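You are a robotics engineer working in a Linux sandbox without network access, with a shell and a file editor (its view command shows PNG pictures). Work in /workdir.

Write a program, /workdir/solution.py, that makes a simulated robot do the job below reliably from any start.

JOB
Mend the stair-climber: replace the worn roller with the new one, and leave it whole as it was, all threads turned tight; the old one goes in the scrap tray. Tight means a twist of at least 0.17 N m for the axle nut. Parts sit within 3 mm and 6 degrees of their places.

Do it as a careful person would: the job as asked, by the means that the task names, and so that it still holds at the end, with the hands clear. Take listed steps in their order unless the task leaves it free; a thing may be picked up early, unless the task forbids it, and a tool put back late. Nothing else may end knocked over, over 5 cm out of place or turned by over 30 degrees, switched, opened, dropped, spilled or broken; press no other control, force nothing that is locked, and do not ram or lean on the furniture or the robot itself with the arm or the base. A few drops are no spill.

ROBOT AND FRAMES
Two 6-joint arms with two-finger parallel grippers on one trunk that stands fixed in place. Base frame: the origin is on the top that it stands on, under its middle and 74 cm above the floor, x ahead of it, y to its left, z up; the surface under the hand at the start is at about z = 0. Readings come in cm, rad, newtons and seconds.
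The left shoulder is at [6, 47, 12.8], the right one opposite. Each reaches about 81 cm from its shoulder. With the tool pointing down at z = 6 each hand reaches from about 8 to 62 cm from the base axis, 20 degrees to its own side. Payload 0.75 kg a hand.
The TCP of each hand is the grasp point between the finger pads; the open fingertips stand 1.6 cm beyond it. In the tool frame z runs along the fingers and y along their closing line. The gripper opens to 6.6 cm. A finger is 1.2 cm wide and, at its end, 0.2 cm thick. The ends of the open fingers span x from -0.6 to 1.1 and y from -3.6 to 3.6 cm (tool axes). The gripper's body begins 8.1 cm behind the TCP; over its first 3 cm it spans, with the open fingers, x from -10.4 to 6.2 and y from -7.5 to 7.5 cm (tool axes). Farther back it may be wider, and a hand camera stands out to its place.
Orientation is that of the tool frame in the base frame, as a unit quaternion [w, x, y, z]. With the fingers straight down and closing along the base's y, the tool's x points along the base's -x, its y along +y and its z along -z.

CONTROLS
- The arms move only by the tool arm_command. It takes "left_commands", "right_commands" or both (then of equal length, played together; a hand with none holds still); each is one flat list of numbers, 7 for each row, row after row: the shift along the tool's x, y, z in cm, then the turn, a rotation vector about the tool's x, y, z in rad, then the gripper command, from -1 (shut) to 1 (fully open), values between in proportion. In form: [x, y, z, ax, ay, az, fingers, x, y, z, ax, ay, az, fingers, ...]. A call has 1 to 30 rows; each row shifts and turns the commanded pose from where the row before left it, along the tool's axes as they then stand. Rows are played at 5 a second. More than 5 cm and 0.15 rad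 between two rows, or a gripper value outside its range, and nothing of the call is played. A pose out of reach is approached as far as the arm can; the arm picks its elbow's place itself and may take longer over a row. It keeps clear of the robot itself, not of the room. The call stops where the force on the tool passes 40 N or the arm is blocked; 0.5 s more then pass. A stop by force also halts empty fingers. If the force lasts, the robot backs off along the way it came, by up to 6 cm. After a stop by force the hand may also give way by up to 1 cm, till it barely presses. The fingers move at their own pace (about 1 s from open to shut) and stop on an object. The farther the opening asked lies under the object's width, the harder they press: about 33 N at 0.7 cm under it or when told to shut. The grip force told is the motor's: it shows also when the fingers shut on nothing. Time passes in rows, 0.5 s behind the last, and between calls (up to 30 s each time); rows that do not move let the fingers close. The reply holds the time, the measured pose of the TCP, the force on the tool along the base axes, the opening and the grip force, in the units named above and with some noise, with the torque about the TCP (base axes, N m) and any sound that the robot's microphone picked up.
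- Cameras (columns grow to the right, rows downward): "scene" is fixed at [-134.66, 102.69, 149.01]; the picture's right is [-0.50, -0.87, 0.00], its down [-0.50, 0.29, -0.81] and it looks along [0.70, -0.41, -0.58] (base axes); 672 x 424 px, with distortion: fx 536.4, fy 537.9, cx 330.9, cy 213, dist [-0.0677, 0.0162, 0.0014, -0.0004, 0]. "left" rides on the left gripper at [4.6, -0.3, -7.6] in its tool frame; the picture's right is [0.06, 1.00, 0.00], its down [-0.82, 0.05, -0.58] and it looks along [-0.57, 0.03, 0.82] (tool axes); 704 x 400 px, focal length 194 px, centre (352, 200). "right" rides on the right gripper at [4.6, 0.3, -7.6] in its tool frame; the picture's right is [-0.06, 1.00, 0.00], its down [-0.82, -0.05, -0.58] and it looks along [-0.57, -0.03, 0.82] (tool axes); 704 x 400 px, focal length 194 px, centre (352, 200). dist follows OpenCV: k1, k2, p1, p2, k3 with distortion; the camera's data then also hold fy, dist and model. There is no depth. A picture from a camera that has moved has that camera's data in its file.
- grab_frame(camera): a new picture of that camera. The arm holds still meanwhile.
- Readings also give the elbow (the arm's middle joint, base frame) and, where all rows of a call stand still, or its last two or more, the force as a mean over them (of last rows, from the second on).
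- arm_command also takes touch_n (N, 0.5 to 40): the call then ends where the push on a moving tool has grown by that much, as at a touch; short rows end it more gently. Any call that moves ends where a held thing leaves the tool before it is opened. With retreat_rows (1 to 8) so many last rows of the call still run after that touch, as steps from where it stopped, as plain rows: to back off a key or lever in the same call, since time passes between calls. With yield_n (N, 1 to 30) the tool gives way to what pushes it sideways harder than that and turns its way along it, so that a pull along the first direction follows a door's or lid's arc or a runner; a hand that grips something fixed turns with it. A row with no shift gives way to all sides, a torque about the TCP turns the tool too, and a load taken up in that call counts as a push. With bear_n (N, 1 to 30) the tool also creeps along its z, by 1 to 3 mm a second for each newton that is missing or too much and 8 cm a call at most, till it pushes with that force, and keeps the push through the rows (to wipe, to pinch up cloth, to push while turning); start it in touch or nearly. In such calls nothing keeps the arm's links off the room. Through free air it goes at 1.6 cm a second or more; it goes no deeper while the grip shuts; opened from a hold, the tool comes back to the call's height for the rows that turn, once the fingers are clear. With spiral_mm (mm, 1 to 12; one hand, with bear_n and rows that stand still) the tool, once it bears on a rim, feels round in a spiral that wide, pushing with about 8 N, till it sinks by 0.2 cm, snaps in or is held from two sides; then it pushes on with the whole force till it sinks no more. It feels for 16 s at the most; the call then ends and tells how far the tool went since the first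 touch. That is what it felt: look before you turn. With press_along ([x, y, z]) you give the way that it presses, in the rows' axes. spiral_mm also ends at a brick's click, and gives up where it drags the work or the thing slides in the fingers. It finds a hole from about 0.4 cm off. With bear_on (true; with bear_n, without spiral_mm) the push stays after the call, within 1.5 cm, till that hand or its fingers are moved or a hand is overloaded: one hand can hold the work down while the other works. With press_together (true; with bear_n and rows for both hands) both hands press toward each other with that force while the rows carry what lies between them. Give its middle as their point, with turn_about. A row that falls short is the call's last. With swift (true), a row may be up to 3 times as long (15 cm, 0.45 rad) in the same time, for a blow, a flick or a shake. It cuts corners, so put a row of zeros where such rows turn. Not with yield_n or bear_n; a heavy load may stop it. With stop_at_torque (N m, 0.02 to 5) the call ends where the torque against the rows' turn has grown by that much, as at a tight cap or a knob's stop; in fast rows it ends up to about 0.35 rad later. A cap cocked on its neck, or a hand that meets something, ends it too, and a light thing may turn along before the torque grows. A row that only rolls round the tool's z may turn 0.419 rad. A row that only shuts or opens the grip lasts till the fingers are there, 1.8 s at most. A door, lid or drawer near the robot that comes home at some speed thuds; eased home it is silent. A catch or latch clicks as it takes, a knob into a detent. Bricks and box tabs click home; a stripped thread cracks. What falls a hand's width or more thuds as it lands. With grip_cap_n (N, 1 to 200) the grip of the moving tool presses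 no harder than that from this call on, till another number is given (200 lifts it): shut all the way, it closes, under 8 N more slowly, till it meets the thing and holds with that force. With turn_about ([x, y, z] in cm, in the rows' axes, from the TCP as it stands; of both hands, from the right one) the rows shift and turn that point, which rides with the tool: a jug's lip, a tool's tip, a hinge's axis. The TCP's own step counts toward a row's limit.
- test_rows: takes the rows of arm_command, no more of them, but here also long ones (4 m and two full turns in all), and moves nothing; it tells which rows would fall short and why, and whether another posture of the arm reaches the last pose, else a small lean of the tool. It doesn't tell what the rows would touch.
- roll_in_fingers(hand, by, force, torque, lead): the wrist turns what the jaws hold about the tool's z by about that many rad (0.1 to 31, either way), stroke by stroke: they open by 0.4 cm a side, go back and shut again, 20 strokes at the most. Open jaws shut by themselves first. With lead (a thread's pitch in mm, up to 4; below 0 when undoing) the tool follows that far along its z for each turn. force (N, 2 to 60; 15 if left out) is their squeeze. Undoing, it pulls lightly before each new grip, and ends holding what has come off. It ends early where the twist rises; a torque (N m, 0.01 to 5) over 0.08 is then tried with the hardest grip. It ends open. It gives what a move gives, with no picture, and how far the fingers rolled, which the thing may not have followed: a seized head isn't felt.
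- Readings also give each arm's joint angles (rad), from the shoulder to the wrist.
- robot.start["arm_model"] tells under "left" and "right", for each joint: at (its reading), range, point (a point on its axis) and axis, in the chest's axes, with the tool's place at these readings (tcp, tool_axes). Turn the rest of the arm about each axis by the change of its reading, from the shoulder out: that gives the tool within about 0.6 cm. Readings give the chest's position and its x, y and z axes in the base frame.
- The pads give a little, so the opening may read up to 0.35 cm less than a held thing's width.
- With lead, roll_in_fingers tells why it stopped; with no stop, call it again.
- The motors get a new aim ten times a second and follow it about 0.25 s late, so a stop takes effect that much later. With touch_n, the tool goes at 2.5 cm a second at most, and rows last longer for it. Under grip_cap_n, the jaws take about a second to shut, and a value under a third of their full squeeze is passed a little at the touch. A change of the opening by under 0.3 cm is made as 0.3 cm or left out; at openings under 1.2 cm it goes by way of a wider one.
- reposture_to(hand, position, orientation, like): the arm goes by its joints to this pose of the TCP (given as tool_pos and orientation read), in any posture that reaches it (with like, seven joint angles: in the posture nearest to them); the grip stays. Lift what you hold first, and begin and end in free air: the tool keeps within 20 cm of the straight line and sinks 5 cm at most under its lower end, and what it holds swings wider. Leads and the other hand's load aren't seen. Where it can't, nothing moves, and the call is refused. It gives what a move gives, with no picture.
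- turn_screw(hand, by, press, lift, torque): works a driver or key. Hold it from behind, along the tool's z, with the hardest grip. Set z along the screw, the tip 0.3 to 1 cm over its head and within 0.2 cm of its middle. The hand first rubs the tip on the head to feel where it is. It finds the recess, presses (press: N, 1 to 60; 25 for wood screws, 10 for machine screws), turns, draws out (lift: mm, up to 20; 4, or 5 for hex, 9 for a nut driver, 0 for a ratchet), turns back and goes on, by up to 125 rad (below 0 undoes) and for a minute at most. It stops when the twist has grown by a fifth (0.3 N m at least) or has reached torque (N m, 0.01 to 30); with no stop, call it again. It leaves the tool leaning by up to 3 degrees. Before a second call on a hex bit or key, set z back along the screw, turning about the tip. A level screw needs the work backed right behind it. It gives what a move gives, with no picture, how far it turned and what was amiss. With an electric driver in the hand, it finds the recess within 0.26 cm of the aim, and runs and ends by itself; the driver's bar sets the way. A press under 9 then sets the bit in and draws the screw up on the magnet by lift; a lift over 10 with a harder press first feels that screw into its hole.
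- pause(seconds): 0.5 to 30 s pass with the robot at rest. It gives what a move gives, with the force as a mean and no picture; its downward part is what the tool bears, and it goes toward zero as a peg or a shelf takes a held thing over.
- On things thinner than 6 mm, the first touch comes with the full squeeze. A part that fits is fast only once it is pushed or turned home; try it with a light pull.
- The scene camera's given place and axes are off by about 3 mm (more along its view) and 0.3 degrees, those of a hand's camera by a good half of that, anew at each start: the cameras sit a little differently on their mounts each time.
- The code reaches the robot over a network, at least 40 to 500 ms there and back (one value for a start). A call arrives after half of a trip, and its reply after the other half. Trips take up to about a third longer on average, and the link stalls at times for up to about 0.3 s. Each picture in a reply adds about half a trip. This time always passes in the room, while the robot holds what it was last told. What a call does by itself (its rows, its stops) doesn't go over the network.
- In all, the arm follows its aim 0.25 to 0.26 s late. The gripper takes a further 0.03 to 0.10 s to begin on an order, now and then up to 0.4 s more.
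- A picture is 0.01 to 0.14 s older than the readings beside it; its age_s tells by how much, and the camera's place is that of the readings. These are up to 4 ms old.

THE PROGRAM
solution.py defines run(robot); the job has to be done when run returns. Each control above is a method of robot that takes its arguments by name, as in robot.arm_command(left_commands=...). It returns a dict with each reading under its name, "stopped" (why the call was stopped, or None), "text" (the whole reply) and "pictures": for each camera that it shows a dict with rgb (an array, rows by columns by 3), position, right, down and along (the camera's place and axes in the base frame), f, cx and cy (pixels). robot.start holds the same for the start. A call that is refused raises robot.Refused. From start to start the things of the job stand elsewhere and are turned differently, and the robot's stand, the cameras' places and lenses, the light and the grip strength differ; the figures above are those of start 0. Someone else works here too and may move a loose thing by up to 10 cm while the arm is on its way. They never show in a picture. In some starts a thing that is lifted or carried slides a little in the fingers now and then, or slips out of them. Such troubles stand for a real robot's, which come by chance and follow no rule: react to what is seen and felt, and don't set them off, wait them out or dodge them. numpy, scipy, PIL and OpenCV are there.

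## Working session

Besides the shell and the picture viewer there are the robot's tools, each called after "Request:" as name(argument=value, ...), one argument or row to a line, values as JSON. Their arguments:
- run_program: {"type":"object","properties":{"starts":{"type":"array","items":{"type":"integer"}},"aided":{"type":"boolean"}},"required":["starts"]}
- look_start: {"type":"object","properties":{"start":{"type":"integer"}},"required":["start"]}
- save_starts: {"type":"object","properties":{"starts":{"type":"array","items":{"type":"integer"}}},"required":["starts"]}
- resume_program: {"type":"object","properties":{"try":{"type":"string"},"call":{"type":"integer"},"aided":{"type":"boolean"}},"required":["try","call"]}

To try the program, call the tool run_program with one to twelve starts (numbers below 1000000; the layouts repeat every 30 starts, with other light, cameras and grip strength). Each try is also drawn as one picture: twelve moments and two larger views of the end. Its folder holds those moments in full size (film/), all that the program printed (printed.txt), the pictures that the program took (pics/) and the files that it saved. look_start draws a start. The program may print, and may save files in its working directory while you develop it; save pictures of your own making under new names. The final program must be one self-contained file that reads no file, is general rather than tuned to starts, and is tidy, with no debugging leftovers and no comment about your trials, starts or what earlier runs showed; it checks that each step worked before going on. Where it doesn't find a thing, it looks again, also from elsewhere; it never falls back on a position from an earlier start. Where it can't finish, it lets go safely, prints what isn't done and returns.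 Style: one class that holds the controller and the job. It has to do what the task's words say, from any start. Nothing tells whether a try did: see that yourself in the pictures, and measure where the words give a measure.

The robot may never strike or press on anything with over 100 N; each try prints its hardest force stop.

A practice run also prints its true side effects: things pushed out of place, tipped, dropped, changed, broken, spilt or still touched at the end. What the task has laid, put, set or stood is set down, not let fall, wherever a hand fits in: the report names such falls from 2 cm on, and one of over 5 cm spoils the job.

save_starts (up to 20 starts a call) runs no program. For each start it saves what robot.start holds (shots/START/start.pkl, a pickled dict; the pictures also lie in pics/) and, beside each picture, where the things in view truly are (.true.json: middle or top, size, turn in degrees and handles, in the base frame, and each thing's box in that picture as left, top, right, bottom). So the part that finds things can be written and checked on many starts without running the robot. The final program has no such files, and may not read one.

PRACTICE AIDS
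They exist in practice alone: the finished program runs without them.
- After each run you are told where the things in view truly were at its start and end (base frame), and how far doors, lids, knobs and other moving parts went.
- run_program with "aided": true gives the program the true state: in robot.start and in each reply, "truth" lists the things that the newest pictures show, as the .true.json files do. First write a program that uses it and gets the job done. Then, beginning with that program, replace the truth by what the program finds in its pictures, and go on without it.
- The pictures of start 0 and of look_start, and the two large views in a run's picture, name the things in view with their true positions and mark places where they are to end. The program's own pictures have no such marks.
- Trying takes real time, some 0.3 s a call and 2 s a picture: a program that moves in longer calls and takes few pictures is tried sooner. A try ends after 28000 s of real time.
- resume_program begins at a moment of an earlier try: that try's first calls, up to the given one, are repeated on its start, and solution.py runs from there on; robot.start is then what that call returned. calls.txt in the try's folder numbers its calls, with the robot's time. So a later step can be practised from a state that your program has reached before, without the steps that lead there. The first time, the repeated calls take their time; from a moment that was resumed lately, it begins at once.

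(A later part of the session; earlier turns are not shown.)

```bash
cd /workdir && sed -n 920,1362p dev/main.py; cat dev/wrap.py
```

```text
            if self.calibrate_mount(view) and self.find_climber(view):
                self.travel(downward(self.site[:3, 3] + (0, 0, 19), 1.3))
                views = [view, self.snap()]
                if self.find_climber(views[-1]):
                    break
        else:
            raise RuntimeError("the climber is not to be seen")
        hub = self.site[:3, 3]
        near = [(hub + (0, 0, SAFE), 2.2), (hub + (0, -6, SAFE), 1.3), (hub + (0, 0, SAFE), 0.35)]
        for point, yaw in near + [LOOKOUTS[k] for k in (3, 1, 4, 2)]:
            self.travel(downward(point, yaw))
            views.append(self.snap())
            self.sight(views[-1], (10, 7, 4, 2, 2), learn=True)
        if len(self.sightings) < 4:
            raise RuntimeError("the climber was not seen well enough")
        for view in views:
            view.camera = self.modelled(view.q, self.errors)[0] @ self.mount
        self.map_table(views)
        if not self.find_tray(views):
            self.locate_tray()
        self.raise_walls()
        found = [pose for view in views[::-1] for pose in self.search(view, "roller")]
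        if found:
            self.loose["roller"] = max(found, key=lambda a: sum(apart(a[:3, 3], b[:3, 3]) < 1.5 for b in found))
        else:
            self.locate("roller")
        self.bare |= apart(TABLE, self.loose["roller"][:3, 3]) < 4.5
        self.raise_walls()
        self.plate_place = self.choose_place("plate")[0]

    def locate_tray(self):
        views = []
        for point, yaw in (LOOKOUTS[3], ((13, 4, 19), 1.4), ((20, 2, 19), 2.2), *LOOKOUTS[:3]):
            self.travel(downward(point, yaw))
            views.append(self.snap())
            if self.held:
                self.look_in_hand(views[-1])
            if self.find_tray(views):
                return
        raise RuntimeError("the tray is not to be seen")

    # ------------------------------------------------------------------ handling

    @staticmethod
    def grasp(name, pose, yaw):
        """The tool's pose for holding a part that is at this pose."""
        forward = 0 if kind_of(name) == "nut" else 0.1
        return downward(pose[:3, 3] + (0, 0, PARTS[kind_of(name)].hold + TIP), yaw) @ frame((-forward, 0, 0))

    def straddle(self, name, pose, yaw, find):
        """Brings the open fingers down around a part; find looks at it and tells its pose."""
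        part = PARTS[kind_of(name)]
        self.jaws(2 * part.radius + 1.5)
        self.travel(raised(self.grasp(name, pose, yaw), max(part.height, 1.6) + 0.8))
        pose = find(pose, True)
        self.glide(self.grasp(name, pose, yaw))
        pose = find(pose, False)
        self.settle(self.grasp(name, pose, yaw), 0.08 if kind_of(name) == "nut" else 0.15)
        if np.linalg.norm(gap(self.grasp(name, pose, yaw), self.tool_pose())[:3]) > 0.4:
            raise RuntimeError(f"the fingers did not get around the {name}")
        return pose

    def grip(self, name, pose):
        self.jaws(0)
        if name != "plate":
            pose = frame(pose[:3, 3], (0, 0, yaw_of(self.tool_pose())))
        self.held = Data(name=name, pose=inv(self.tool_pose()) @ pose)
        self.held.pose[1, 3] = 0
        if not self.gripping():
            self.let_go()
            raise RuntimeError(f"the fingers missed the {name}")

    def let_go(self):
        self.relax()
        self.jaws(2 * PARTS[kind_of(self.held.name)].radius + 1.2)
        self.held = None

    def seat_yaw(self, name):
        """The hand's yaw for a part on the climber: beside the shaft the fingers close across the star's arm."""
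        point = (self.site @ self.seat(name))[:3, 3] + (0, 0, 2)
        if name in ("cap", "collar", "plate"):
            return self.choose_yaw(point, 5, self.walls)[0]
        inward = np.arctan2(*(self.site[:3, 3] - point)[1::-1])
        return min((inward, inward + np.pi), key=lambda yaw: abs(wrap(yaw - self.bearing(point))))

    def height_over_seat(self):
        return (inv(self.site @ self.seat(self.held.name)) @ self.tool_pose() @ self.held.pose)[2, 3]

    def unmount(self, name, height=0.0):
        """Takes a part off the climber, where it sits at this height over its seat."""
        def find(_, learn):
            self.look(learn)
            return raised(self.site @ self.seat(name), height)

        part, seat = PARTS[kind_of(name)], self.site @ self.seat(name)
        if kind_of(name) == "nut":
            height = 0.15
            low, high = self.stroke_range(self.grasp(name, seat, 0)[:3, 3])
            yaw = self.bearing(seat[:3, 3]) - np.clip(0, low, high)
            self.unscrew(name, self.straddle(name, raised(seat, height), yaw, find), low, high)
        else:
            self.grip(name, self.straddle(name, raised(seat, height), self.seat_yaw(name), find))
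        if name == "cap":
            self.pull_cap()
        self.mounted.discard(name)
        self.loose[name] = frame(seat[:3, 3] * (1, 1, 0), (0, 0, yaw_of(seat)))
        self.rise(part.pin + part.hold + TIP + 1.5, pace=0.6)
        self.look()

    def pull_cap(self):
        start, height = self.command.copy(), self.tool_pose()[2, 3]
        for force in range(4, 36, 3):
            self.play([start - self.push(force)])
            if self.tool_pose()[2, 3] > height + 0.25:
                return
        self.let_go()
        raise RuntimeError("the cap does not come off")

    def stroke(self, start, end, **options):
        """Takes a new grip on the nut and turns it from one angle of the wrist to another."""
        self.jaws(3.4)
        self.roll(start)
        self.jaws(0)
        if abs(self.width() - 2.3) > 0.3:
            raise RuntimeError("the fingers missed the nut")
        self.roll(end, **options)

    def unscrew(self, name, seat, low, high):
        """Undoes a nut so that it comes free in the middle of a stroke, and lifts it a little."""
        sweep = high - low
        count = int(np.ceil(THREAD / sweep - 0.5))
        for _ in range(count):
            self.stroke(high, high - (THREAD - sweep / 2) / count)
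            if apply(inv(seat) @ self.tool_pose(), (0, 0, TIP))[2] < 0.3:
                self.jaws(3.4)
                self.lift(0.25)
                self.relax()
        self.mounted.discard(name)
        for _ in range(6):
            self.stroke(high, low)
            self.grip(name, raised(seat, 0.45))
            self.lift(0.5)
            self.look()
            if self.height_over_seat() > 0.8:
                return
            self.touch_down(0.8)
            self.let_go()
        raise RuntimeError("the nut does not come off")

    def pick(self, name):
        """Takes a part from the table."""
        def find(pose, _):
            fit = self.fit_loose(self.snap(), name, pose)
            if fit.share < 0.55:
                raise RuntimeError(f"the {name} is not where it was seen")
            self.loose[name] = fit.pose
            return fit.pose

        part, pose = PARTS[kind_of(name)], self.loose[name]
        wish = self.seat_yaw(name) + yaw_of(pose) - yaw_of(self.site) if name == "plate" else None
        yaw, room = self.choose_yaw(self.grasp(name, pose, 0)[:3, 3], min(2 * part.radius + 1.5, OPEN),
                                    self.obstacles(but=name), wish)
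        if room < 0.1:
            raise RuntimeError(f"there is no room to take the {name}")
        self.grip(name, self.straddle(name, pose, yaw, find))
        self.rise(7, pace=1.0)
        self.look_in_hand(self.snap())

    def holding(self, pose, yaw):
        """The tool's pose that holds the part at this pose; a round part is turned to suit the hand's yaw."""
        if yaw is not None:
            pose = frame(pose[:3, 3], (0, 0, yaw_of(downward((0, 0, 0), yaw) @ self.held.pose)))
        return pose @ inv(self.held.pose)

    def park(self):
        """Sets the held part down on the table."""
        name = self.held.name
        part = PARTS[kind_of(name)]
        for _ in range(4):
            point, yaw = self.choose_place(name)
            self.travel(self.holding(frame(point + (0, 0, 5)), yaw))
            view = self.snap()
            self.look_in_hand(view)
            alike, seen = self.sample(view, np.maximum(likeness("wood", view.image), view.image.min(-1) > 200), TABLE)
            taken = ndimage.binary_opening(seen & (alike < 0.5), disc(1))
            taken &= apart(TABLE, point) < (6.5 if name == "plate" else part.radius + 1)
            if taken.sum() < 6:
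                break
            self.bare &= ~ndimage.binary_dilation(taken, disc(2))
        self.glide(self.holding(frame(point + (0, 0, 0.45)), yaw))
        if not self.touch_down(1.8):
            raise RuntimeError("the table was not felt")
        pose = self.tool_pose() @ self.held.pose
        self.loose[name] = frame(pose[:3, 3], (0, 0, yaw_of(pose)))
        self.let_go()
        self.rise(part.height + TIP + 2.5, pace=1.0)
        fit = self.fit_loose(self.snap(), name, self.loose[name])
        if fit.share < 0.55:
            raise RuntimeError(f"the {name} does not stand where it was put")
        self.loose[name] = fit.pose

    def tray_poses(self):
        """Poses over the tray and in it for the held roller. The hand leans outward as far as reach demands."""
        obstacles, choices = self.obstacles(but="worn"), []
        places = apply(self.tray, box(np.linspace(-4.6, 4.6, 9), (-1.5, 0, 1.5), (0,)))
        tyre = apply(self.held.pose, self.shapes("worn")[0][0])
        for lean in np.radians([0, 10, 20, 28, 35, 40, 45]):
            for place in places:
                goal = downward(place, self.bearing(place)) @ frame(turn=(0, -lean, 0))
                goal[:3, 3] += place - apply(goal, tyre).mean(0)
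                goal = raised(goal, TRAY.floor - apply(goal, tyre)[:, 2].min())
                back = downward(place, self.bearing(place))[:3, 0] * lean
                poses = [frame(back * share + (0, 0, rise)) @ goal
                         for share, rise in ((8, SAFE - goal[2, 3]), (2, 4.5), (0, 0))]
                room = min(self.room(pose, 6.2, obstacles) for pose in poses)
                if room > 0.6 and all(self.reaches(pose) for pose in poses):
                    choices.append((min(room, 1.5) - 1.2 * lean - 0.02 * apart(place, self.tray[:3, 3]), poses))
            if choices and max(choice[0] for choice in choices) > 1.3 - 1.2 * lean:
                break
        if not choices:
            raise RuntimeError("the tray is out of reach")
        return max(choices, key=lambda choice: choice[0])[1]

    def scrap(self):
        """Lays the held roller in the tray."""
        for _ in range(4):
            high, over, goal = self.tray_poses()
            self.travel(high)
            self.move(over, rest=2)
            view = self.snap()
            self.look_in_hand(view)
            fit = self.fit_tray(view, self.tray)
            moved = apart(fit.pose[:3, 3], self.tray[:3, 3])
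            if fit.share > 0.45 and moved < 1:
                break
            self.move(high)
            self.locate_tray()
        else:
            raise RuntimeError("the tray is not where it was seen")
        self.glide(frame((*gap(fit.pose, self.tray)[:2], 0.6)) @ goal)
        self.touch_down(1.5)
        self.loose["worn"] = frame((*(self.tool_pose() @ self.held.pose)[:2, 3], TRAY.floor))
        self.relax()
        self.jaws(6.2)
        self.held = None
        self.move(over, high, pace=1.5)
        self.jaws(OPEN)
        if not any(self.on_tray(pose[:3, 3], -1.5) for pose in self.search(self.snap(), "worn")):
            raise RuntimeError("the worn roller is not seen in the tray")

    def over_seat(self, height, yaw):
        """The tool's pose that holds the part level at this height over its seat."""
        name = self.held.name
        return self.holding(raised(self.site @ self.seat(name), height), None if name == "plate" else yaw)

    def line_up(self, yaw):
        """Brings the held part over its pin and down to just above the edge that it has to pass."""
        part = PARTS[kind_of(self.held.name)]
        self.travel(self.over_seat(part.pin - part.seat + 1.3, yaw))
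        self.look(learn=True)
        for edge in sorted({part.pin, part.edge}, reverse=True):
            self.glide(self.over_seat(edge - part.seat + 0.3, yaw))
            for _ in range(3):
                self.look()
                goal = self.over_seat(self.height_over_seat(), yaw)
                if np.hypot(*self.offset(goal)[0][:2]) < (0.08 if edge == part.edge else 0.2):
                    break
                self.settle(goal, 0.05)

    def feel_around(self, radius):
        """Circles with the wrist while the part bears on an edge; tells whether it dropped in."""
        centre, height = self.command.copy(), self.tool_pose()[2, 3]
        jacobian = self.offset(self.tool_pose())[1]
        for half in (0, np.pi):
            commands = []
            for a in half + np.arange(1, 7) * np.pi / 6:
                step = np.zeros(6)
                step[3:] = (radius * np.sin(a) / jacobian[1, 3], radius * np.cos(a) / jacobian[0, 4],
                            0.12 * radius * np.sin(3 * a))
                commands.append(centre + step)
            self.play(commands, rest=0)
            if self.tool_pose()[2, 3] < height - 0.2:
                break
        self.play([centre])
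        self.way[3:] = 0
        return self.tool_pose()[2, 3] < height - 0.15

    def sink(self, yaw, depth):
        """Slides the held part down its pin to this height over the seat; tells whether it got there."""
        radius = 0.15
        for _ in range(30):
            height = self.height_over_seat()
            if height < depth + 0.12:
                return True
            if self.heave(-0.5) > -0.15:
                if height < depth + 0.25:
                    return True
                radius += 0.1
                if radius > 0.8:
                    return False
                if not self.feel_around(radius):
                    continue
            radius = 0.15
            if self.height_over_seat() > depth + 0.8 and self.tool_pose()[2, 2] > -np.cos(0.015):
                self.move(self.over_seat(self.height_over_seat() - 0.4, yaw), pace=0.4, rest=0, free=False)
        return False

    def slide_on(self, name):
        yaw = self.seat_yaw(name)
        self.line_up(yaw)
        if name == "cap":
            self.press_cap(yaw)
        elif not self.sink(yaw, 0):
            raise RuntimeError(f"the {name} does not go on")
        else:
            self.touch_down(0.4)

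    def press_cap(self, yaw):
        if not self.sink(yaw, 0.3):
            raise RuntimeError("the cap does not go on")
        start = self.command.copy()
        for force in range(3, 30, 3):
            self.play([start + self.push(force)])
            if "click" in self.reading["text"]:
                return
        raise RuntimeError("the cap does not click")

    def twist(self):
        return self.reading[self.hand + "_torque"][2]

    def screw_on(self, name):
        """Sets the held nut on its stud and turns it till it is tight."""
        point = self.over_seat(0.6, 0)[:3, 3]
        low, high = self.stroke_range(point)
        self.line_up(self.bearing(point) - low)
        if not self.touch_down(0.8):
            raise RuntimeError("the stud was not felt")
        self.roll(high)
        self.look()
        miss = inv(self.site @ self.seat(name)) @ self.tool_pose() @ self.held.pose
        if np.hypot(*miss[:2, 3]) > 0.2:
            self.roll(low)
            raise RuntimeError("the nut did not catch")
        self.let_go()
        turned, free = high - low, [0.03]
        while turned < THREAD - 4:
            sweep = min(high - low, THREAD - 3.9 - turned)
            self.stroke(low, low + sweep, stop_at_torque=0.2)
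            if self.reading["stopped"]:
                break
            free.append(self.twist())
            turned += sweep
        snug = None
        while turned < THREAD + 25:
            if self.command[5] > high - 0.25:
                self.stroke(low, low + 0.1)
            step = 0.25 if snug is None else 0.08
            self.roll(self.command[5] + step)
            turned += step
            twist = self.twist() - np.median(free)
            if twist < 0.1:
                snug = None
                free.append(self.twist())
            elif snug is None:
                snug = turned
            if twist > TWIST or (snug and turned > snug + 0.7 and twist > 0.2):
                self.relax()
                self.jaws(3.6)
                return
        raise RuntimeError("the nut does not get tight")

    # ----------------------------------------------------------------------- job

    def take_off(self, name, again):
        if not self.held:
            height = self.on_pin(name) if again else 0.0
            if height is not None:
                self.unmount(name, height)
            else:
                self.locate(name)
                if self.on_tray(self.loose[name][:3, 3], 0) == (name == "worn"):
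                    return
                self.pick(name)
        if name == "worn":
            self.scrap()
        else:
            self.park()

    def put_on(self, name, again):
        if not self.held:
            fastened = name in self.mounted or kind_of(name) not in ("nut", "cap")
            height = self.on_pin(name) if again else None
            if height is None:
                if again:
                    self.locate(name)
                self.pick(name)
            elif height > 0.28 or not fastened:
                self.unmount(name, height)
            else:
                self.loose.pop(name, None)
                return
        if kind_of(name) == "nut":
            self.screw_on(name)
        else:
            self.slide_on(name)
            self.let_go()
        self.mounted.add(name)
        del self.loose[name]
        self.rise(max(PARTS[kind_of(name)].seat + 5.5, 11), pace=1.0)
        if not self.is_seated(self.look(), name):
            raise RuntimeError(f"the {name} is not in its place")

    def recover(self):
        """Gets the hand clear after a trouble."""
        if self.held and not self.gripping():
            name, self.held = self.held.name, None
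            self.loose[name] = frame((*self.tool_pose()[:2, 3], 0), (0, 0, yaw_of(self.loose.get(name, self.site))))
        if not self.held and self.opening == 0:
            self.relax()
            self.jaws(self.width() + 1.2)
        self.rise(pace=1.0)

    def persist(self, step, name):
        for attempt in range(5):
            try:
                return step(name, attempt > 0)
            except RuntimeError as trouble:
                print(f"{name}: {trouble}")
                if attempt == 4:
                    raise
                self.recover()

    def mend(self):
        self.survey()
        for name in TAKE_OFF:
            self.persist(self.take_off, name)
        for name in PUT_ON:
            self.persist(self.put_on, name)
        self.travel(downward(*LOOKOUTS[0]))


def run(robot):
    Mender(robot).mend()


# ======================= development harness (not part of the final program)
import pickle as _pk, time as _time, os as _os, traceback as _tb, sys as _sys
np.set_printoptions(suppress=True, linewidth=200, precision=2)
rad = np.radians
class _Rec:
    def __init__(s, robot):
        s._r = robot; s.start = robot.start; s.Refused = robot.Refused; s.n = 0; s.log = open('log.txt', 'w'); s.raw = open('raw.txt', 'w'); s.truth = robot.start.get('truth'); s.t0 = _time.time(); s.m = None; s.clock = robot.start['clock']
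    def say(s, *a): print(f'[{s.n}]', *a, file=s.log, flush=True)
    def __getattr__(s, name):
        def call(**kw):
            r = getattr(s._r, name)(**kw); s.n += 1
            if r.get('truth'): s.truth = r['truth']
            if name not in ('grab_frame',):
                s.clock = r.get('clock', s.clock)
                known = ('clock', 'left', 'right', 'chest', 'head')
                extra = [l for l in r['text'].split('\n') if not l.startswith(known)]
                if extra or r['stopped'] or name != 'arm_command': s.say('  !', name, {k: v for k, v in kw.items() if 'commands' not in k}, extra)
            return r
        return call
def say(*a): REC.say(*a)
def truth(name): return [(t['centre'], t['yaw'], t['tilt']) for t in (REC.truth or []) if name in t['name'] and 'centre' in t]
def _state(m): return {k: v for k, v in vars(m).items() if k not in ('robot', 'reading')}
def _line(m):
    p = m.tool_pose(); r = m.reading; h = m.hand; s = p if m.site is None else inv(m.site) @ p
    t = f"tip {apply(s, (0, 0, TIP))} ax {np.degrees(s[:2, 2]).round(1)} j6 {m.q[5]:.2f} lag {np.round((m.command - m.q) * 1e3).astype(int)} F {r[h + '_wrist_force']} Tz {r[h + '_torque'][2]} w {r[h + '_width']}"
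    if m.held:
        q = inv(m.site @ m.seat(m.held.name)) @ p @ m.held.pose
        if np.hypot(*q[:2, 3]) < 2: t += f" PART {(q[:3, 3] * 10).round(1)} {np.degrees(q[:2, 2]).round(1)}" + (f" yaw {np.degrees(yaw_of(q)):.1f}" if m.held.name == 'plate' else '')
    return t
def _short(x):
    if isinstance(x, np.ndarray): return str(x[:3, 3]) if x.shape == (4, 4) else str(x) if x.size < 7 else '..'
    if isinstance(x, (float, np.floating)): return f'{x:.2f}'
    if isinstance(x, (list, tuple)): return '(' + ','.join(_short(v) for v in x[:4]) + ')'
    if isinstance(x, (str, int, bool, np.bool_)) or x is None: return str(x)
    return '_'
def harness(robot):
    global REC
    REC = _Rec(robot); _os.makedirs('v', exist_ok=True)
    snap0, send0, fit0 = Mender.snap, Mender.send, Mender.fit
    def snap(self):
        v = snap0(self); d = dict(vars(v)); d['image'] = None; d['mask'] = None
        cv2.imwrite(f'v/{REC.n:04d}.png', v.image.astype('u1')[..., ::-1])
        st = _state(self); st.pop('sightings'); st.pop('walls'); st['bare'] = None if self.bare is None else np.packbits(self.bare)
        _pk.dump(dict(view=d, state=st, truth=REC.truth), open(f'v/{REC.n:04d}.pkl', 'wb'))
        return v
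    def send(self, rows, **o):
        try: return send0(self, rows, **o)
        finally:
            f = _sys._getframe(1); names = []
            while f and len(names) < 4:
                if f.f_code.co_name not in ('play', 'traced'): names.append(f.f_code.co_name)
                f = f.f_back
            print(f'[{REC.n}] {REC.clock}', '<'.join(names[:3]), _line(self), file=REC.raw, flush=True)
    def fit(self, view, shapes, prior, *a, **k):
        f = fit0(self, view, shapes, prior, *a, **k); who = _sys._getframe(1).f_code.co_name
        if _sys._getframe(2).f_code.co_name != 'search' and who not in ('find_climber',):
            g = gap(f.pose, prior); print(f'[{REC.n}]    fit {who} {f.share:.2f} {f.count} d {(g[:3] * 10).round(1)} {np.degrees(g[3:]).round(1)}', file=REC.raw, flush=True)
        return f
    Mender.snap, Mender.send, Mender.fit = snap, send, fit
    def trace(name, state):
        f0 = getattr(Mender, name)
        def traced(self, *a, **k):
            try: r = f0(self, *a, **k)
            except Exception as e:
                say('  X', name, _short(a), repr(e)[:150]); raise
            if name == 'look_in_hand': say('  held', self.held.name, (self.held.pose[:3, 3] * 10).round(1), np.degrees(self.held.pose[:2, 2]).round(1))
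            else: say(name, _short(a), '->', _short(r), _line(self) if state else '')
            if name in ('survey', 'take_off', 'put_on'): save_state(self, name + (a[0] if a else ''))
            return r
        setattr(Mender, name, traced)
    for name in TRACE.split():
        if hasattr(Mender, name.rstrip('*')): trace(name.rstrip('*'), name.endswith('*'))
    return REC
TRACE = '''survey take_off put_on find_climber find_tray locate locate_tray choose_place stroke_range straddle* grip* unscrew* pull_cap* look_in_hand
 scrap on_pin tray_poses line_up* feel_around* sink* press_cap* screw_on* is_seated touch_down* recover tighten* search_climber'''
def save_state(m, tag):
    _pk.dump((REC.n, _state(m)), open(f'state_{tag}.pkl', 'wb')); say('STATE', tag, 'real', round(_time.time() - REC.t0), 'clock', m.reading['clock'])
def load_state(robot, path):
    m = Mender(robot) if 'arm_model' in robot.start and 'left' in robot.start.get('pictures', {}) else Mender.__new__(Mender)
    n, d = _pk.load(open(path, 'rb')); vars(m).update(d); m.robot = robot; m.reading = robot.start; REC.n = n
    return m
_run0 = run
def run(robot):
    try: _run0(harness(robot))
    except Exception as e:
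        say(_tb.format_exc()); print('ENDED', repr(e)[:200])
```

```bash
cd /workdir && ls runs | tail -8; d=$(ls -d runs/019* | head -1); ls $d; for r in runs/019*; do echo == $r; grep -n "press_cap\|heard\|snap" $r/log.txt | tail -8 | cut -c1-220; done
```

```text
018_start16
018_start9
019_start0
019_start1
019_start16
019_start3
019_start8
019_start9
calls.txt
film
film.png
log.txt
pics
printed.txt
raw.txt
solution.py
state_put_oncollar.pkl
state_put_onnut0.pkl
state_put_onnut1.pkl
state_put_onnut2.pkl
state_put_onplate.pkl
state_put_onroller.pkl
state_put_onspacer.pkl
state_survey.pkl
state_take_offcap.pkl
state_take_offcollar.pkl
state_take_offnut0.pkl
state_take_offnut1.pkl
state_take_offnut2.pkl
state_take_offplate.pkl
state_take_offspacer.pkl
state_take_offworn.pkl
v
== runs/019_start0
203:[805]   X press_cap (1.28) RuntimeError('stopped in row 2 (right hand): the force on the tool passed its limit at 43 N (the readings are from after the stop); the commanded pose
205:[806]   ! arm_command {} ['heard: pop', 'stops so far: 2, the hardest at 43 N']
225:[822]   X press_cap (1.28) RuntimeError('stopped in row 2 (right hand): the force on the tool passed its limit at 42 N (the readings are from after the stop); the commanded pose
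247:[839]   X press_cap (1.28) RuntimeError('stopped in row 2 (right hand): the force on the tool passed its limit at 42 N (the readings are from after the stop); the commanded pose
265:[853]   ! arm_command {} ['heard: snap', 'stops so far: 4, the hardest at 43 N']
268:[855]   X press_cap (1.28) RuntimeError('stopped in row 2 (right hand): the force on the tool passed its limit at 40 N (the readings are from after the stop); the commanded pose
289:    self.press_cap(yaw)
294:  File "solution.py", line 1242, in press_cap
== runs/019_start1
9:[33]   ! arm_command {} ['heard: pop']
== runs/019_start16
9:[33]   ! arm_command {} ['heard: pop']
== runs/019_start3
9:[32]   ! arm_command {} ['heard: pop']
== runs/019_start8
9:[32]   ! arm_command {} ['heard: pop']
== runs/019_start9
252:[840]   ! arm_command {} ['heard: snap', 'stops so far: 3, the hardest at 44 N']
256:[843]   X press_cap (1.20) RuntimeError('stopped in row 2 (right hand): the force on the tool passed its limit at 43 N (the readings are from after the stop); the commanded pose
258:[844]   ! arm_command {} ['heard: pop', 'stops so far: 4, the hardest at 44 N']
278:[861]   ! arm_command {} ['heard: snap', 'stops so far: 4, the hardest at 44 N']
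279:[862]   ! arm_command {} ['heard: pop', 'stops so far: 4, the hardest at 44 N']
283:[865]   X press_cap (1.20) RuntimeError('stopped in row 2 (right hand): the force on the tool passed its limit at 42 N (the readings are from after the stop); the commanded pose
304:    self.press_cap(yaw)
309:  File "solution.py", line 1242, in press_cap
```

```bash
cd /workdir && for r in runs/019*_0* ; do echo == $r; tail -32 $r/raw.txt | cut -c1-230; done
```

```text
== runs/019*_0*tail: cannot open 'runs/019*_0*/raw.txt' for reading: No such file or directory
```

```bash
cd /workdir && awk -F'[][]' '$2>=785 && $2<=856' runs/019_start0/raw.txt | grep -v " fit " | cut -c1-215 | sed 's/ ax [^j]*j6/ j6/' | head -90
```

```text
[785] 1157.3 press_cap<slide_on<put_on tip [0.01 0.04 9.66] j6 -0.04 lag [-7 49 21 16  4  2] F [0.1, -1.4, 27.7] Tz 0.03 w 2.7 PART [0.2 0.2 0.2] [0.5 0.8]
[786] 1158.5 press_cap<slide_on<put_on tip [0.02 0.02 9.51] j6 -0.03 lag [-8 58 20 19 10  2] F [1.3, 2.8, 29.3] Tz 0.01 w 2.7 PART [ 0.3  0.  -1.3] [0.3 0.8]
[787] 1159.6 press_cap<slide_on<put_on tip [ 0.   -0.01  9.17] j6 -0.04 lag [-8 58 25 19  9  2] F [2.0, 3.0, 32.5] Tz 0.02 w 2.67 PART [ 0.1 -0.3 -4.8] [0.5 1.3]
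[788] 1161.0 press_cap<slide_on<put_on tip [-0.01 -0.01  9.15] j6 -0.04 lag [ -7 -12  -5  18   7  -6] F [0.7, 0.7, -3.5] Tz 0.01 w 2.67 PART [-0.  -0.4 -4.9] [0.7 1.3]
[789] 1162.8 move<rise<recover tip [-0.02 -0.08 13.07] j6 -0.04 lag [ -7 -35 -13  17   9  -5] F [-0.2, 1.4, -6.3] Tz 0.02 w 2.67 PART [-0.2 -1.1 34.3] [0.9 1.9]
[790] 1164.8 move<travel<line_up tip [-0.08  0.01 11.73] j6 -0.03 lag [-8  2  1 17  3 -9] F [0.7, 0.8, 5.1] Tz -0.03 w 2.67 PART [-0.7 -0.1 20.9] [0.  0.1]
[792] 1166.3 glide<line_up<slide_on tip [-0.05 -0.23 10.75] j6 -0.04 lag [-10  -9  -1  22   2 -12] F [0.9, 3.9, 4.1] Tz -0.02 w 2.67 PART [-0.1 -1.1 14.7] [-0.   0.8]
[793] 1167.4 glide<line_up<slide_on tip [ 0.   -0.1  10.43] j6 -0.04 lag [-11 -12   0  25   3 -13] F [1.4, 5.1, 2.5] Tz 0.01 w 2.67 PART [ 0.5  0.3 11.6] [-0.2  0.1]
[794] 1168.2 snap<snap<look tip [-0.04 -0.1  10.41] j6 -0.04 lag [-11 -13  -1  22   3 -10] F [1.5, 3.9, 2.4] Tz -0.05 w 2.67 PART [ 0.   0.3 11.4] [-0.   0.1]
[796] 1170.1 heave<sink<press_cap tip [ 0.05 -0.2   9.88] j6 -0.04 lag [-7  4 -6 19  9 -6] F [-0.9, -2.7, 2.9] Tz 0.0 w 2.67 PART [ 0.7 -1.5  7.4] [0.5 0.2]
[797] 1171.5 heave<sink<press_cap tip [ 0.01 -0.08  9.72] j6 -0.05 lag [-7 10 -3 16 10 -4] F [-1.7, -2.9, 5.9] Tz 0.05 w 2.67 PART [ 0.3 -0.4  5.9] [0.7 0.2]
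[798] 1173.0 heave<sink<press_cap tip [ 0.   -0.05  9.34] j6 -0.04 lag [-7  5 -3 16 13 -6] F [0.0, 0.9, 4.8] Tz 0.02 w 2.67 PART [ 0.3 -0.   2.1] [0.9 0.6]
[799] 1174.1 press_cap<slide_on<put_on tip [ 0.01 -0.04  9.29] j6 -0.04 lag [-8 14  1 17 13 -6] F [0.2, -0.4, 9.8] Tz -0.01 w 2.67 PART [0.3 0.1 1.5] [0.8 0.7]
[800] 1175.2 press_cap<slide_on<put_on tip [ 0.01 -0.05  9.28] j6 -0.04 lag [-8 23  5 17 12 -6] F [-0.6, 0.9, 15.2] Tz 0.03 w 2.67 PART [0.4 0.  1.4] [0.8 0.7]
[801] 1176.3 press_cap<slide_on<put_on tip [ 0.01 -0.04  9.26] j6 -0.04 lag [-8 31 11 17 10 -6] F [-1.9, -5.4, 16.7] Tz 0.01 w 2.67 PART [0.3 0.1 1.3] [0.9 0.8]
[802] 1177.4 press_cap<slide_on<put_on tip [ 0.04 -0.01  9.17] j6 -0.04 lag [-7 38 15 17 11 -6] F [-1.3, -1.0, 25.1] Tz 0.01 w 2.67 PART [0.6 0.4 0.3] [0.8 0.8]
[803] 1178.5 press_cap<slide_on<put_on tip [ 0.04 -0.02  9.16] j6 -0.04 lag [-8 47 19 18 10 -6] F [0.1, 1.2, 32.2] Tz -0.05 w 2.67 PART [0.7 0.3 0.3] [0.8 0.9]
[804] 1179.6 press_cap<slide_on<put_on tip [ 0.04 -0.02  9.16] j6 -0.04 lag [-8 57 23 17 10 -6] F [-1.4, 2.2, 34.6] Tz -0.02 w 2.67 PART [0.6 0.3 0.2] [0.8 0.9]
[805] 1180.8 press_cap<slide_on<put_on tip [ 0.02 -0.02  9.15] j6 -0.05 lag [ -7 -13  -6  18   7  -6] F [-0.8, 1.2, -3.1] Tz 0.01 w 2.67 PART [0.4 0.3 0.2] [0.9 0.8]
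[806] 1182.7 move<rise<recover tip [ 0.   -0.08 12.95] j6 -0.05 lag [ -6 -37 -16  16  12  -4] F [0.1, 1.0, -5.7] Tz 0.03 w 2.67 PART [ 0.3 -0.3 38.2] [1.2 1.4]
[807] 1184.5 move<travel<line_up tip [-0.1  -0.09 11.19] j6 -0.03 lag [-9  2 -1 20  3 -6] F [1.1, 0.7, 3.8] Tz 0.0 w 2.67 PART [-0.8 -0.4 20.5] [-0.3  0.2]
[809] 1186.0 glide<line_up<slide_on tip [-0.02 -0.03 10.66] j6 -0.04 lag [-11   0  -1  23   4  -9] F [0.9, 1.1, 4.1] Tz -0.01 w 2.67 PART [ 0.   0.1 15.5] [-0.1  0.1]
[810] 1187.1 glide<line_up<slide_on tip [ 0.01 -0.02 10.41] j6 -0.04 lag [-8 -2  2 19  1 -5] F [-0.6, 0.5, 4.6] Tz 0.02 w 2.67 PART [ 0.4  0.2 13.1] [0.2 0. ]
[811] 1188.2 glide<line_up<slide_on tip [ 0.05 -0.05 10.18] j6 -0.04 lag [-4 -5  2 16  2 -2] F [0.7, 1.4, 4.7] Tz -0.03 w 2.67 PART [ 0.7 -0.2 10.7] [0.2 0.1]
[812] 1189.1 snap<snap<look tip [ 0.04 -0.07 10.16] j6 -0.04 lag [-4 -5  1 15  3 -2] F [1.0, 1.6, 3.4] Tz 0.03 w 2.67 PART [ 0.6 -0.3 10.5] [0.2 0.1]
[814] 1190.9 heave<sink<press_cap tip [ 0.03 -0.12  9.76] j6 -0.04 lag [-6  7 -2 20  6 -5] F [0.2, 0.3, 5.7] Tz 0.01 w 2.67 PART [ 0.5 -0.9  6.6] [0.  0.6]
[815] 1192.4 heave<sink<press_cap tip [-0.03 -0.07  9.31] j6 -0.04 lag [-7  4 -2 19  9 -4] F [-0.8, 0.1, 3.2] Tz -0.02 w 2.67 PART [-0.1 -0.3  2.2] [0.2 1. ]
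[816] 1193.5 press_cap<slide_on<put_on tip [-0.03 -0.06  9.24] j6 -0.04 lag [-6 11  2 17  9 -3] F [0.2, 0.3, 10.1] Tz -0.01 w 2.67 PART [-0.  -0.2  1.4] [0.3 1.1]
[817] 1194.6 press_cap<slide_on<put_on tip [-0.01 -0.06  9.23] j6 -0.04 lag [-6 20  6 18  9 -3] F [0.7, -1.2, 15.0] Tz -0.06 w 2.67 PART [ 0.1 -0.2  1.4] [0.3 1.1]
[818] 1195.7 press_cap<slide_on<put_on tip [ 0.   -0.04  9.15] j6 -0.04 lag [-6 29  9 17 11 -2] F [1.4, 4.4, 26.4] Tz -0.03 w 2.67 PART [ 0.3 -0.   0.6] [0.3 1. ]
[819] 1196.8 press_cap<slide_on<put_on tip [ 0.   -0.05  9.15] j6 -0.04 lag [-6 38 13 17 10 -5] F [-0.2, -4.6, 25.5] Tz 0.09 w 2.67 PART [ 0.3 -0.1  0.6] [0.3 1. ]
[820] 1197.8 press_cap<slide_on<put_on tip [ 0.   -0.05  9.15] j6 -0.04 lag [-6 48 17 17 10 -5] F [0.6, 0.0, 33.5] Tz -0.03 w 2.67 PART [ 0.3 -0.1  0.6] [0.3 1. ]
[821] 1198.9 press_cap<slide_on<put_on tip [ 0.01 -0.05  9.15] j6 -0.04 lag [-5 57 21 17  9 -4] F [-0.1, -3.5, 35.8] Tz 0.01 w 2.67 PART [ 0.4 -0.1  0.6] [0.3 1. ]
[822] 1200.0 press_cap<slide_on<put_on tip [-0.   -0.05  9.16] j6 -0.04 lag [-10 -13  -7  21   7  -8] F [-0.5, -0.9, 0.8] Tz 0.0 w 2.67 PART [ 0.2 -0.1  0.7] [0.4 1. ]
[823] 1201.8 move<rise<recover tip [-0.1  -0.1  12.97] j6 -0.04 lag [-11 -38 -16  20  10  -8] F [0.1, 1.2, -6.4] Tz 0.03 w 2.67 PART [-0.7 -0.6 38.7] [0.7 1.7]
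[824] 1203.8 move<travel<line_up tip [ 0.09  0.01 11.12] j6 -0.04 lag [-8 -3  2 20  4 -6] F [0.2, 0.0, 4.3] Tz -0.01 w 2.67 PART [ 1.1  0.4 20.3] [0.  0.1]
[826] 1205.3 glide<line_up<slide_on tip [ 0.03 -0.12 10.48] j6 -0.04 lag [-4 -4 -2 16  6 -1] F [1.3, 2.2, 3.1] Tz 0.05 w 2.67 PART [ 0.5 -0.8 13.9] [0.2 0.1]
[827] 1206.4 glide<line_up<slide_on tip [-0.02 -0.11 10.39] j6 -0.03 lag [-7 -3  0 22  1 -5] F [-0.2, -0.8, 3.4] Tz 0.0 w 2.67 PART [-0.  -0.7 12.9] [-0.3  0.3]
[828] 1207.4 glide<line_up<slide_on tip [-0.07 -0.03 10.33] j6 -0.03 lag [-10  -1  -2  24   2  -8] F [0.9, 0.5, 3.7] Tz 0.0 w 2.67 PART [-0.6 -0.  12.4] [-0.1 -0.1]
[829] 1208.3 snap<snap<look tip [-0.08 -0.04 10.31] j6 -0.03 lag [-10  -2  -2  24   2  -8] F [-0.1, 0.7, 2.9] Tz 0.0 w 2.67 PART [-0.6 -0.1 12.2] [-0.1 -0. ]
[831] 1210.1 heave<sink<press_cap tip [-0.13 -0.05  9.77] j6 -0.03 lag [-10   2  -7  23   9  -8] F [-0.8, -2.3, 2.5] Tz -0.03 w 2.67 PART [-1.1 -0.1  6.7] [0.1 0.4]
[832] 1211.6 heave<sink<press_cap tip [-0.01 -0.06  9.35] j6 -0.03 lag [-7  1 -6 24 10 -7] F [-0.1, -1.6, 2.8] Tz 0.0 w 2.67 PART [ 0.1 -0.2  2.5] [0.2 0.9]
[833] 1212.7 press_cap<slide_on<put_on tip [-0.01 -0.05  9.24] j6 -0.03 lag [-8  8 -2 25 11 -7] F [1.2, -1.2, 8.1] Tz 0.06 w 2.67 PART [ 0.1 -0.1  1.4] [0.2 1. ]
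[834] 1213.8 press_cap<slide_on<put_on tip [-0.03 -0.04  9.23] j6 -0.03 lag [-7 17  2 23 10 -7] F [0.5, 0.9, 17.2] Tz 0.0 w 2.67 PART [-0.1 -0.   1.3] [0.3 1. ]
[835] 1214.8 press_cap<slide_on<put_on tip [-0.03 -0.04  9.22] j6 -0.03 lag [-9 27  6 25 10 -9] F [-0.4, -3.4, 18.6] Tz 0.02 w 2.67 PART [-0.1  0.   1.2] [0.2 1. ]
[836] 1215.9 press_cap<slide_on<put_on tip [ 0.   -0.02  9.13] j6 -0.03 lag [-8 35  9 25 13 -7] F [1.5, 3.3, 29.0] Tz 0.03 w 2.67 PART [0.2 0.2 0.4] [0.2 1. ]
[837] 1217.0 press_cap<slide_on<put_on tip [ 0.01 -0.02  9.14] j6 -0.03 lag [-5 44 13 20 12 -6] F [0.0, -2.3, 27.9] Tz 0.02 w 2.67 PART [0.3 0.2 0.4] [0.4 0.9]
[838] 1218.1 press_cap<slide_on<put_on tip [ 0.01 -0.03  9.14] j6 -0.03 lag [-6 54 18 21 11 -7] F [0.8, -1.8, 36.5] Tz 0.04 w 2.67 PART [0.3 0.1 0.4] [0.4 0.9]
[839] 1219.2 press_cap<slide_on<put_on tip [-0.01 -0.03  9.14] j6 -0.03 lag [-10 -15  -6  21   7  -8] F [0.3, -1.0, 0.4] Tz -0.01 w 2.67 PART [0.1 0.2 0.4] [0.5 0.9]
[840] 1221.1 move<rise<recover tip [-0.04 -0.13 12.96] j6 -0.03 lag [ -9 -39 -17  20  12  -7] F [1.6, 2.3, -6.3] Tz 0.01 w 2.67 PART [-0.1 -0.9 38.6] [0.7 1.6]
[841] 1223.0 move<travel<line_up tip [-0.15 -0.06 11.18] j6 -0.04 lag [-12   0  -1  19   4  -7] F [0.5, -1.5, 2.2] Tz 0.0 w 2.67 PART [-1.2 -0.2 20.8] [0.1 0.1]
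[843] 1224.5 glide<line_up<slide_on tip [-0.05 -0.06 10.76] j6 -0.04 lag [-12   2  -3  20   4  -8] F [-0.1, 1.3, 4.3] Tz -0.02 w 2.67 PART [-0.3 -0.2 16.7] [-0.  -0.1]
[844] 1225.6 glide<line_up<slide_on tip [-0.02  0.04 10.39] j6 -0.04 lag [-13   1  -2  21   7  -8] F [-0.7, 0.9, 4.8] Tz -0.01 w 2.67 PART [ 0.1  0.7 12.9] [-0.1 -0.1]
[845] 1226.7 glide<line_up<slide_on tip [-0.03 -0.05 10.18] j6 -0.04 lag [-14   0  -6  21  12  -8] F [-0.2, 1.3, 3.6] Tz -0.03 w 2.67 PART [-0.1 -0.1 10.8] [-0. -0.]
[846] 1227.6 snap<snap<look tip [-0.03 -0.05 10.12] j6 -0.04 lag [-14  -1  -6  22  12  -9] F [-2.0, -3.8, 0.6] Tz -0.06 w 2.67 PART [-0.1 -0.1 10.2] [-0.   0.1]
[848] 1229.4 heave<sink<press_cap tip [ 0.04 -0.12  9.69] j6 -0.04 lag [-11   3  -6  20  12  -4] F [-1.7, 0.4, 5.1] Tz 0.05 w 2.67 PART [ 0.7 -0.7  5.9] [0.4 0.6]
[849] 1230.9 heave<sink<press_cap tip [ 0.   -0.1   9.24] j6 -0.04 lag [-11   0  -6  18  13  -6] F [-2.4, -3.3, 3.5] Tz 0.03 w 2.67 PART [ 0.3 -0.5  1.4] [0.6 1.2]
[850] 1232.0 press_cap<slide_on<put_on tip [ 0.02 -0.1   9.23] j6 -0.04 lag [-12  10  -2  21  12  -7] F [-1.5, -2.8, 9.1] Tz -0.04 w 2.67 PART [ 0.4 -0.5  1.3] [0.5 1.2]
[851] 1233.2 press_cap<slide_on<put_on tip [ 0.04 -0.1   9.23] j6 -0.04 lag [-11  19   3  19  11 -10] F [-2.1, -5.2, 13.9] Tz -0.05 w 2.67 PART [ 0.6 -0.6  1.3] [0.6 1.2]
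[852] 1234.3 press_cap<slide_on<put_on tip [ 0.05 -0.1   9.22] j6 -0.04 lag [-10  29   6  19  12 -10] F [-1.2, 1.6, 22.2] Tz -0.03 w 2.67 PART [ 0.7 -0.5  1.2] [0.6 1.2]
[853] 1235.4 press_cap<slide_on<put_on tip [ 0.04 -0.06  9.12] j6 -0.04 lag [-10  35  11  18  12 -10] F [-2.0, -1.8, 23.6] Tz -0.03 w 2.67 PART [ 0.7 -0.1  0.2] [0.7 1.2]
[854] 1236.5 press_cap<slide_on<put_on tip [ 0.04 -0.06  9.12] j6 -0.04 lag [-10  45  15  18  11 -10] F [-2.1, 0.0, 29.5] Tz -0.03 w 2.67 PART [ 0.7 -0.1  0.2] [0.7 1.2]
[855] 1237.8 press_cap<slide_on<put_on tip [ 0.03 -0.04  9.12] j6 -0.04 lag [-10 -15  -7  21   8  -6] F [-0.2, -0.1, -2.5] Tz 0.0 w 2.67 PART [0.5 0.  0.2] [0.7 1.2]
```

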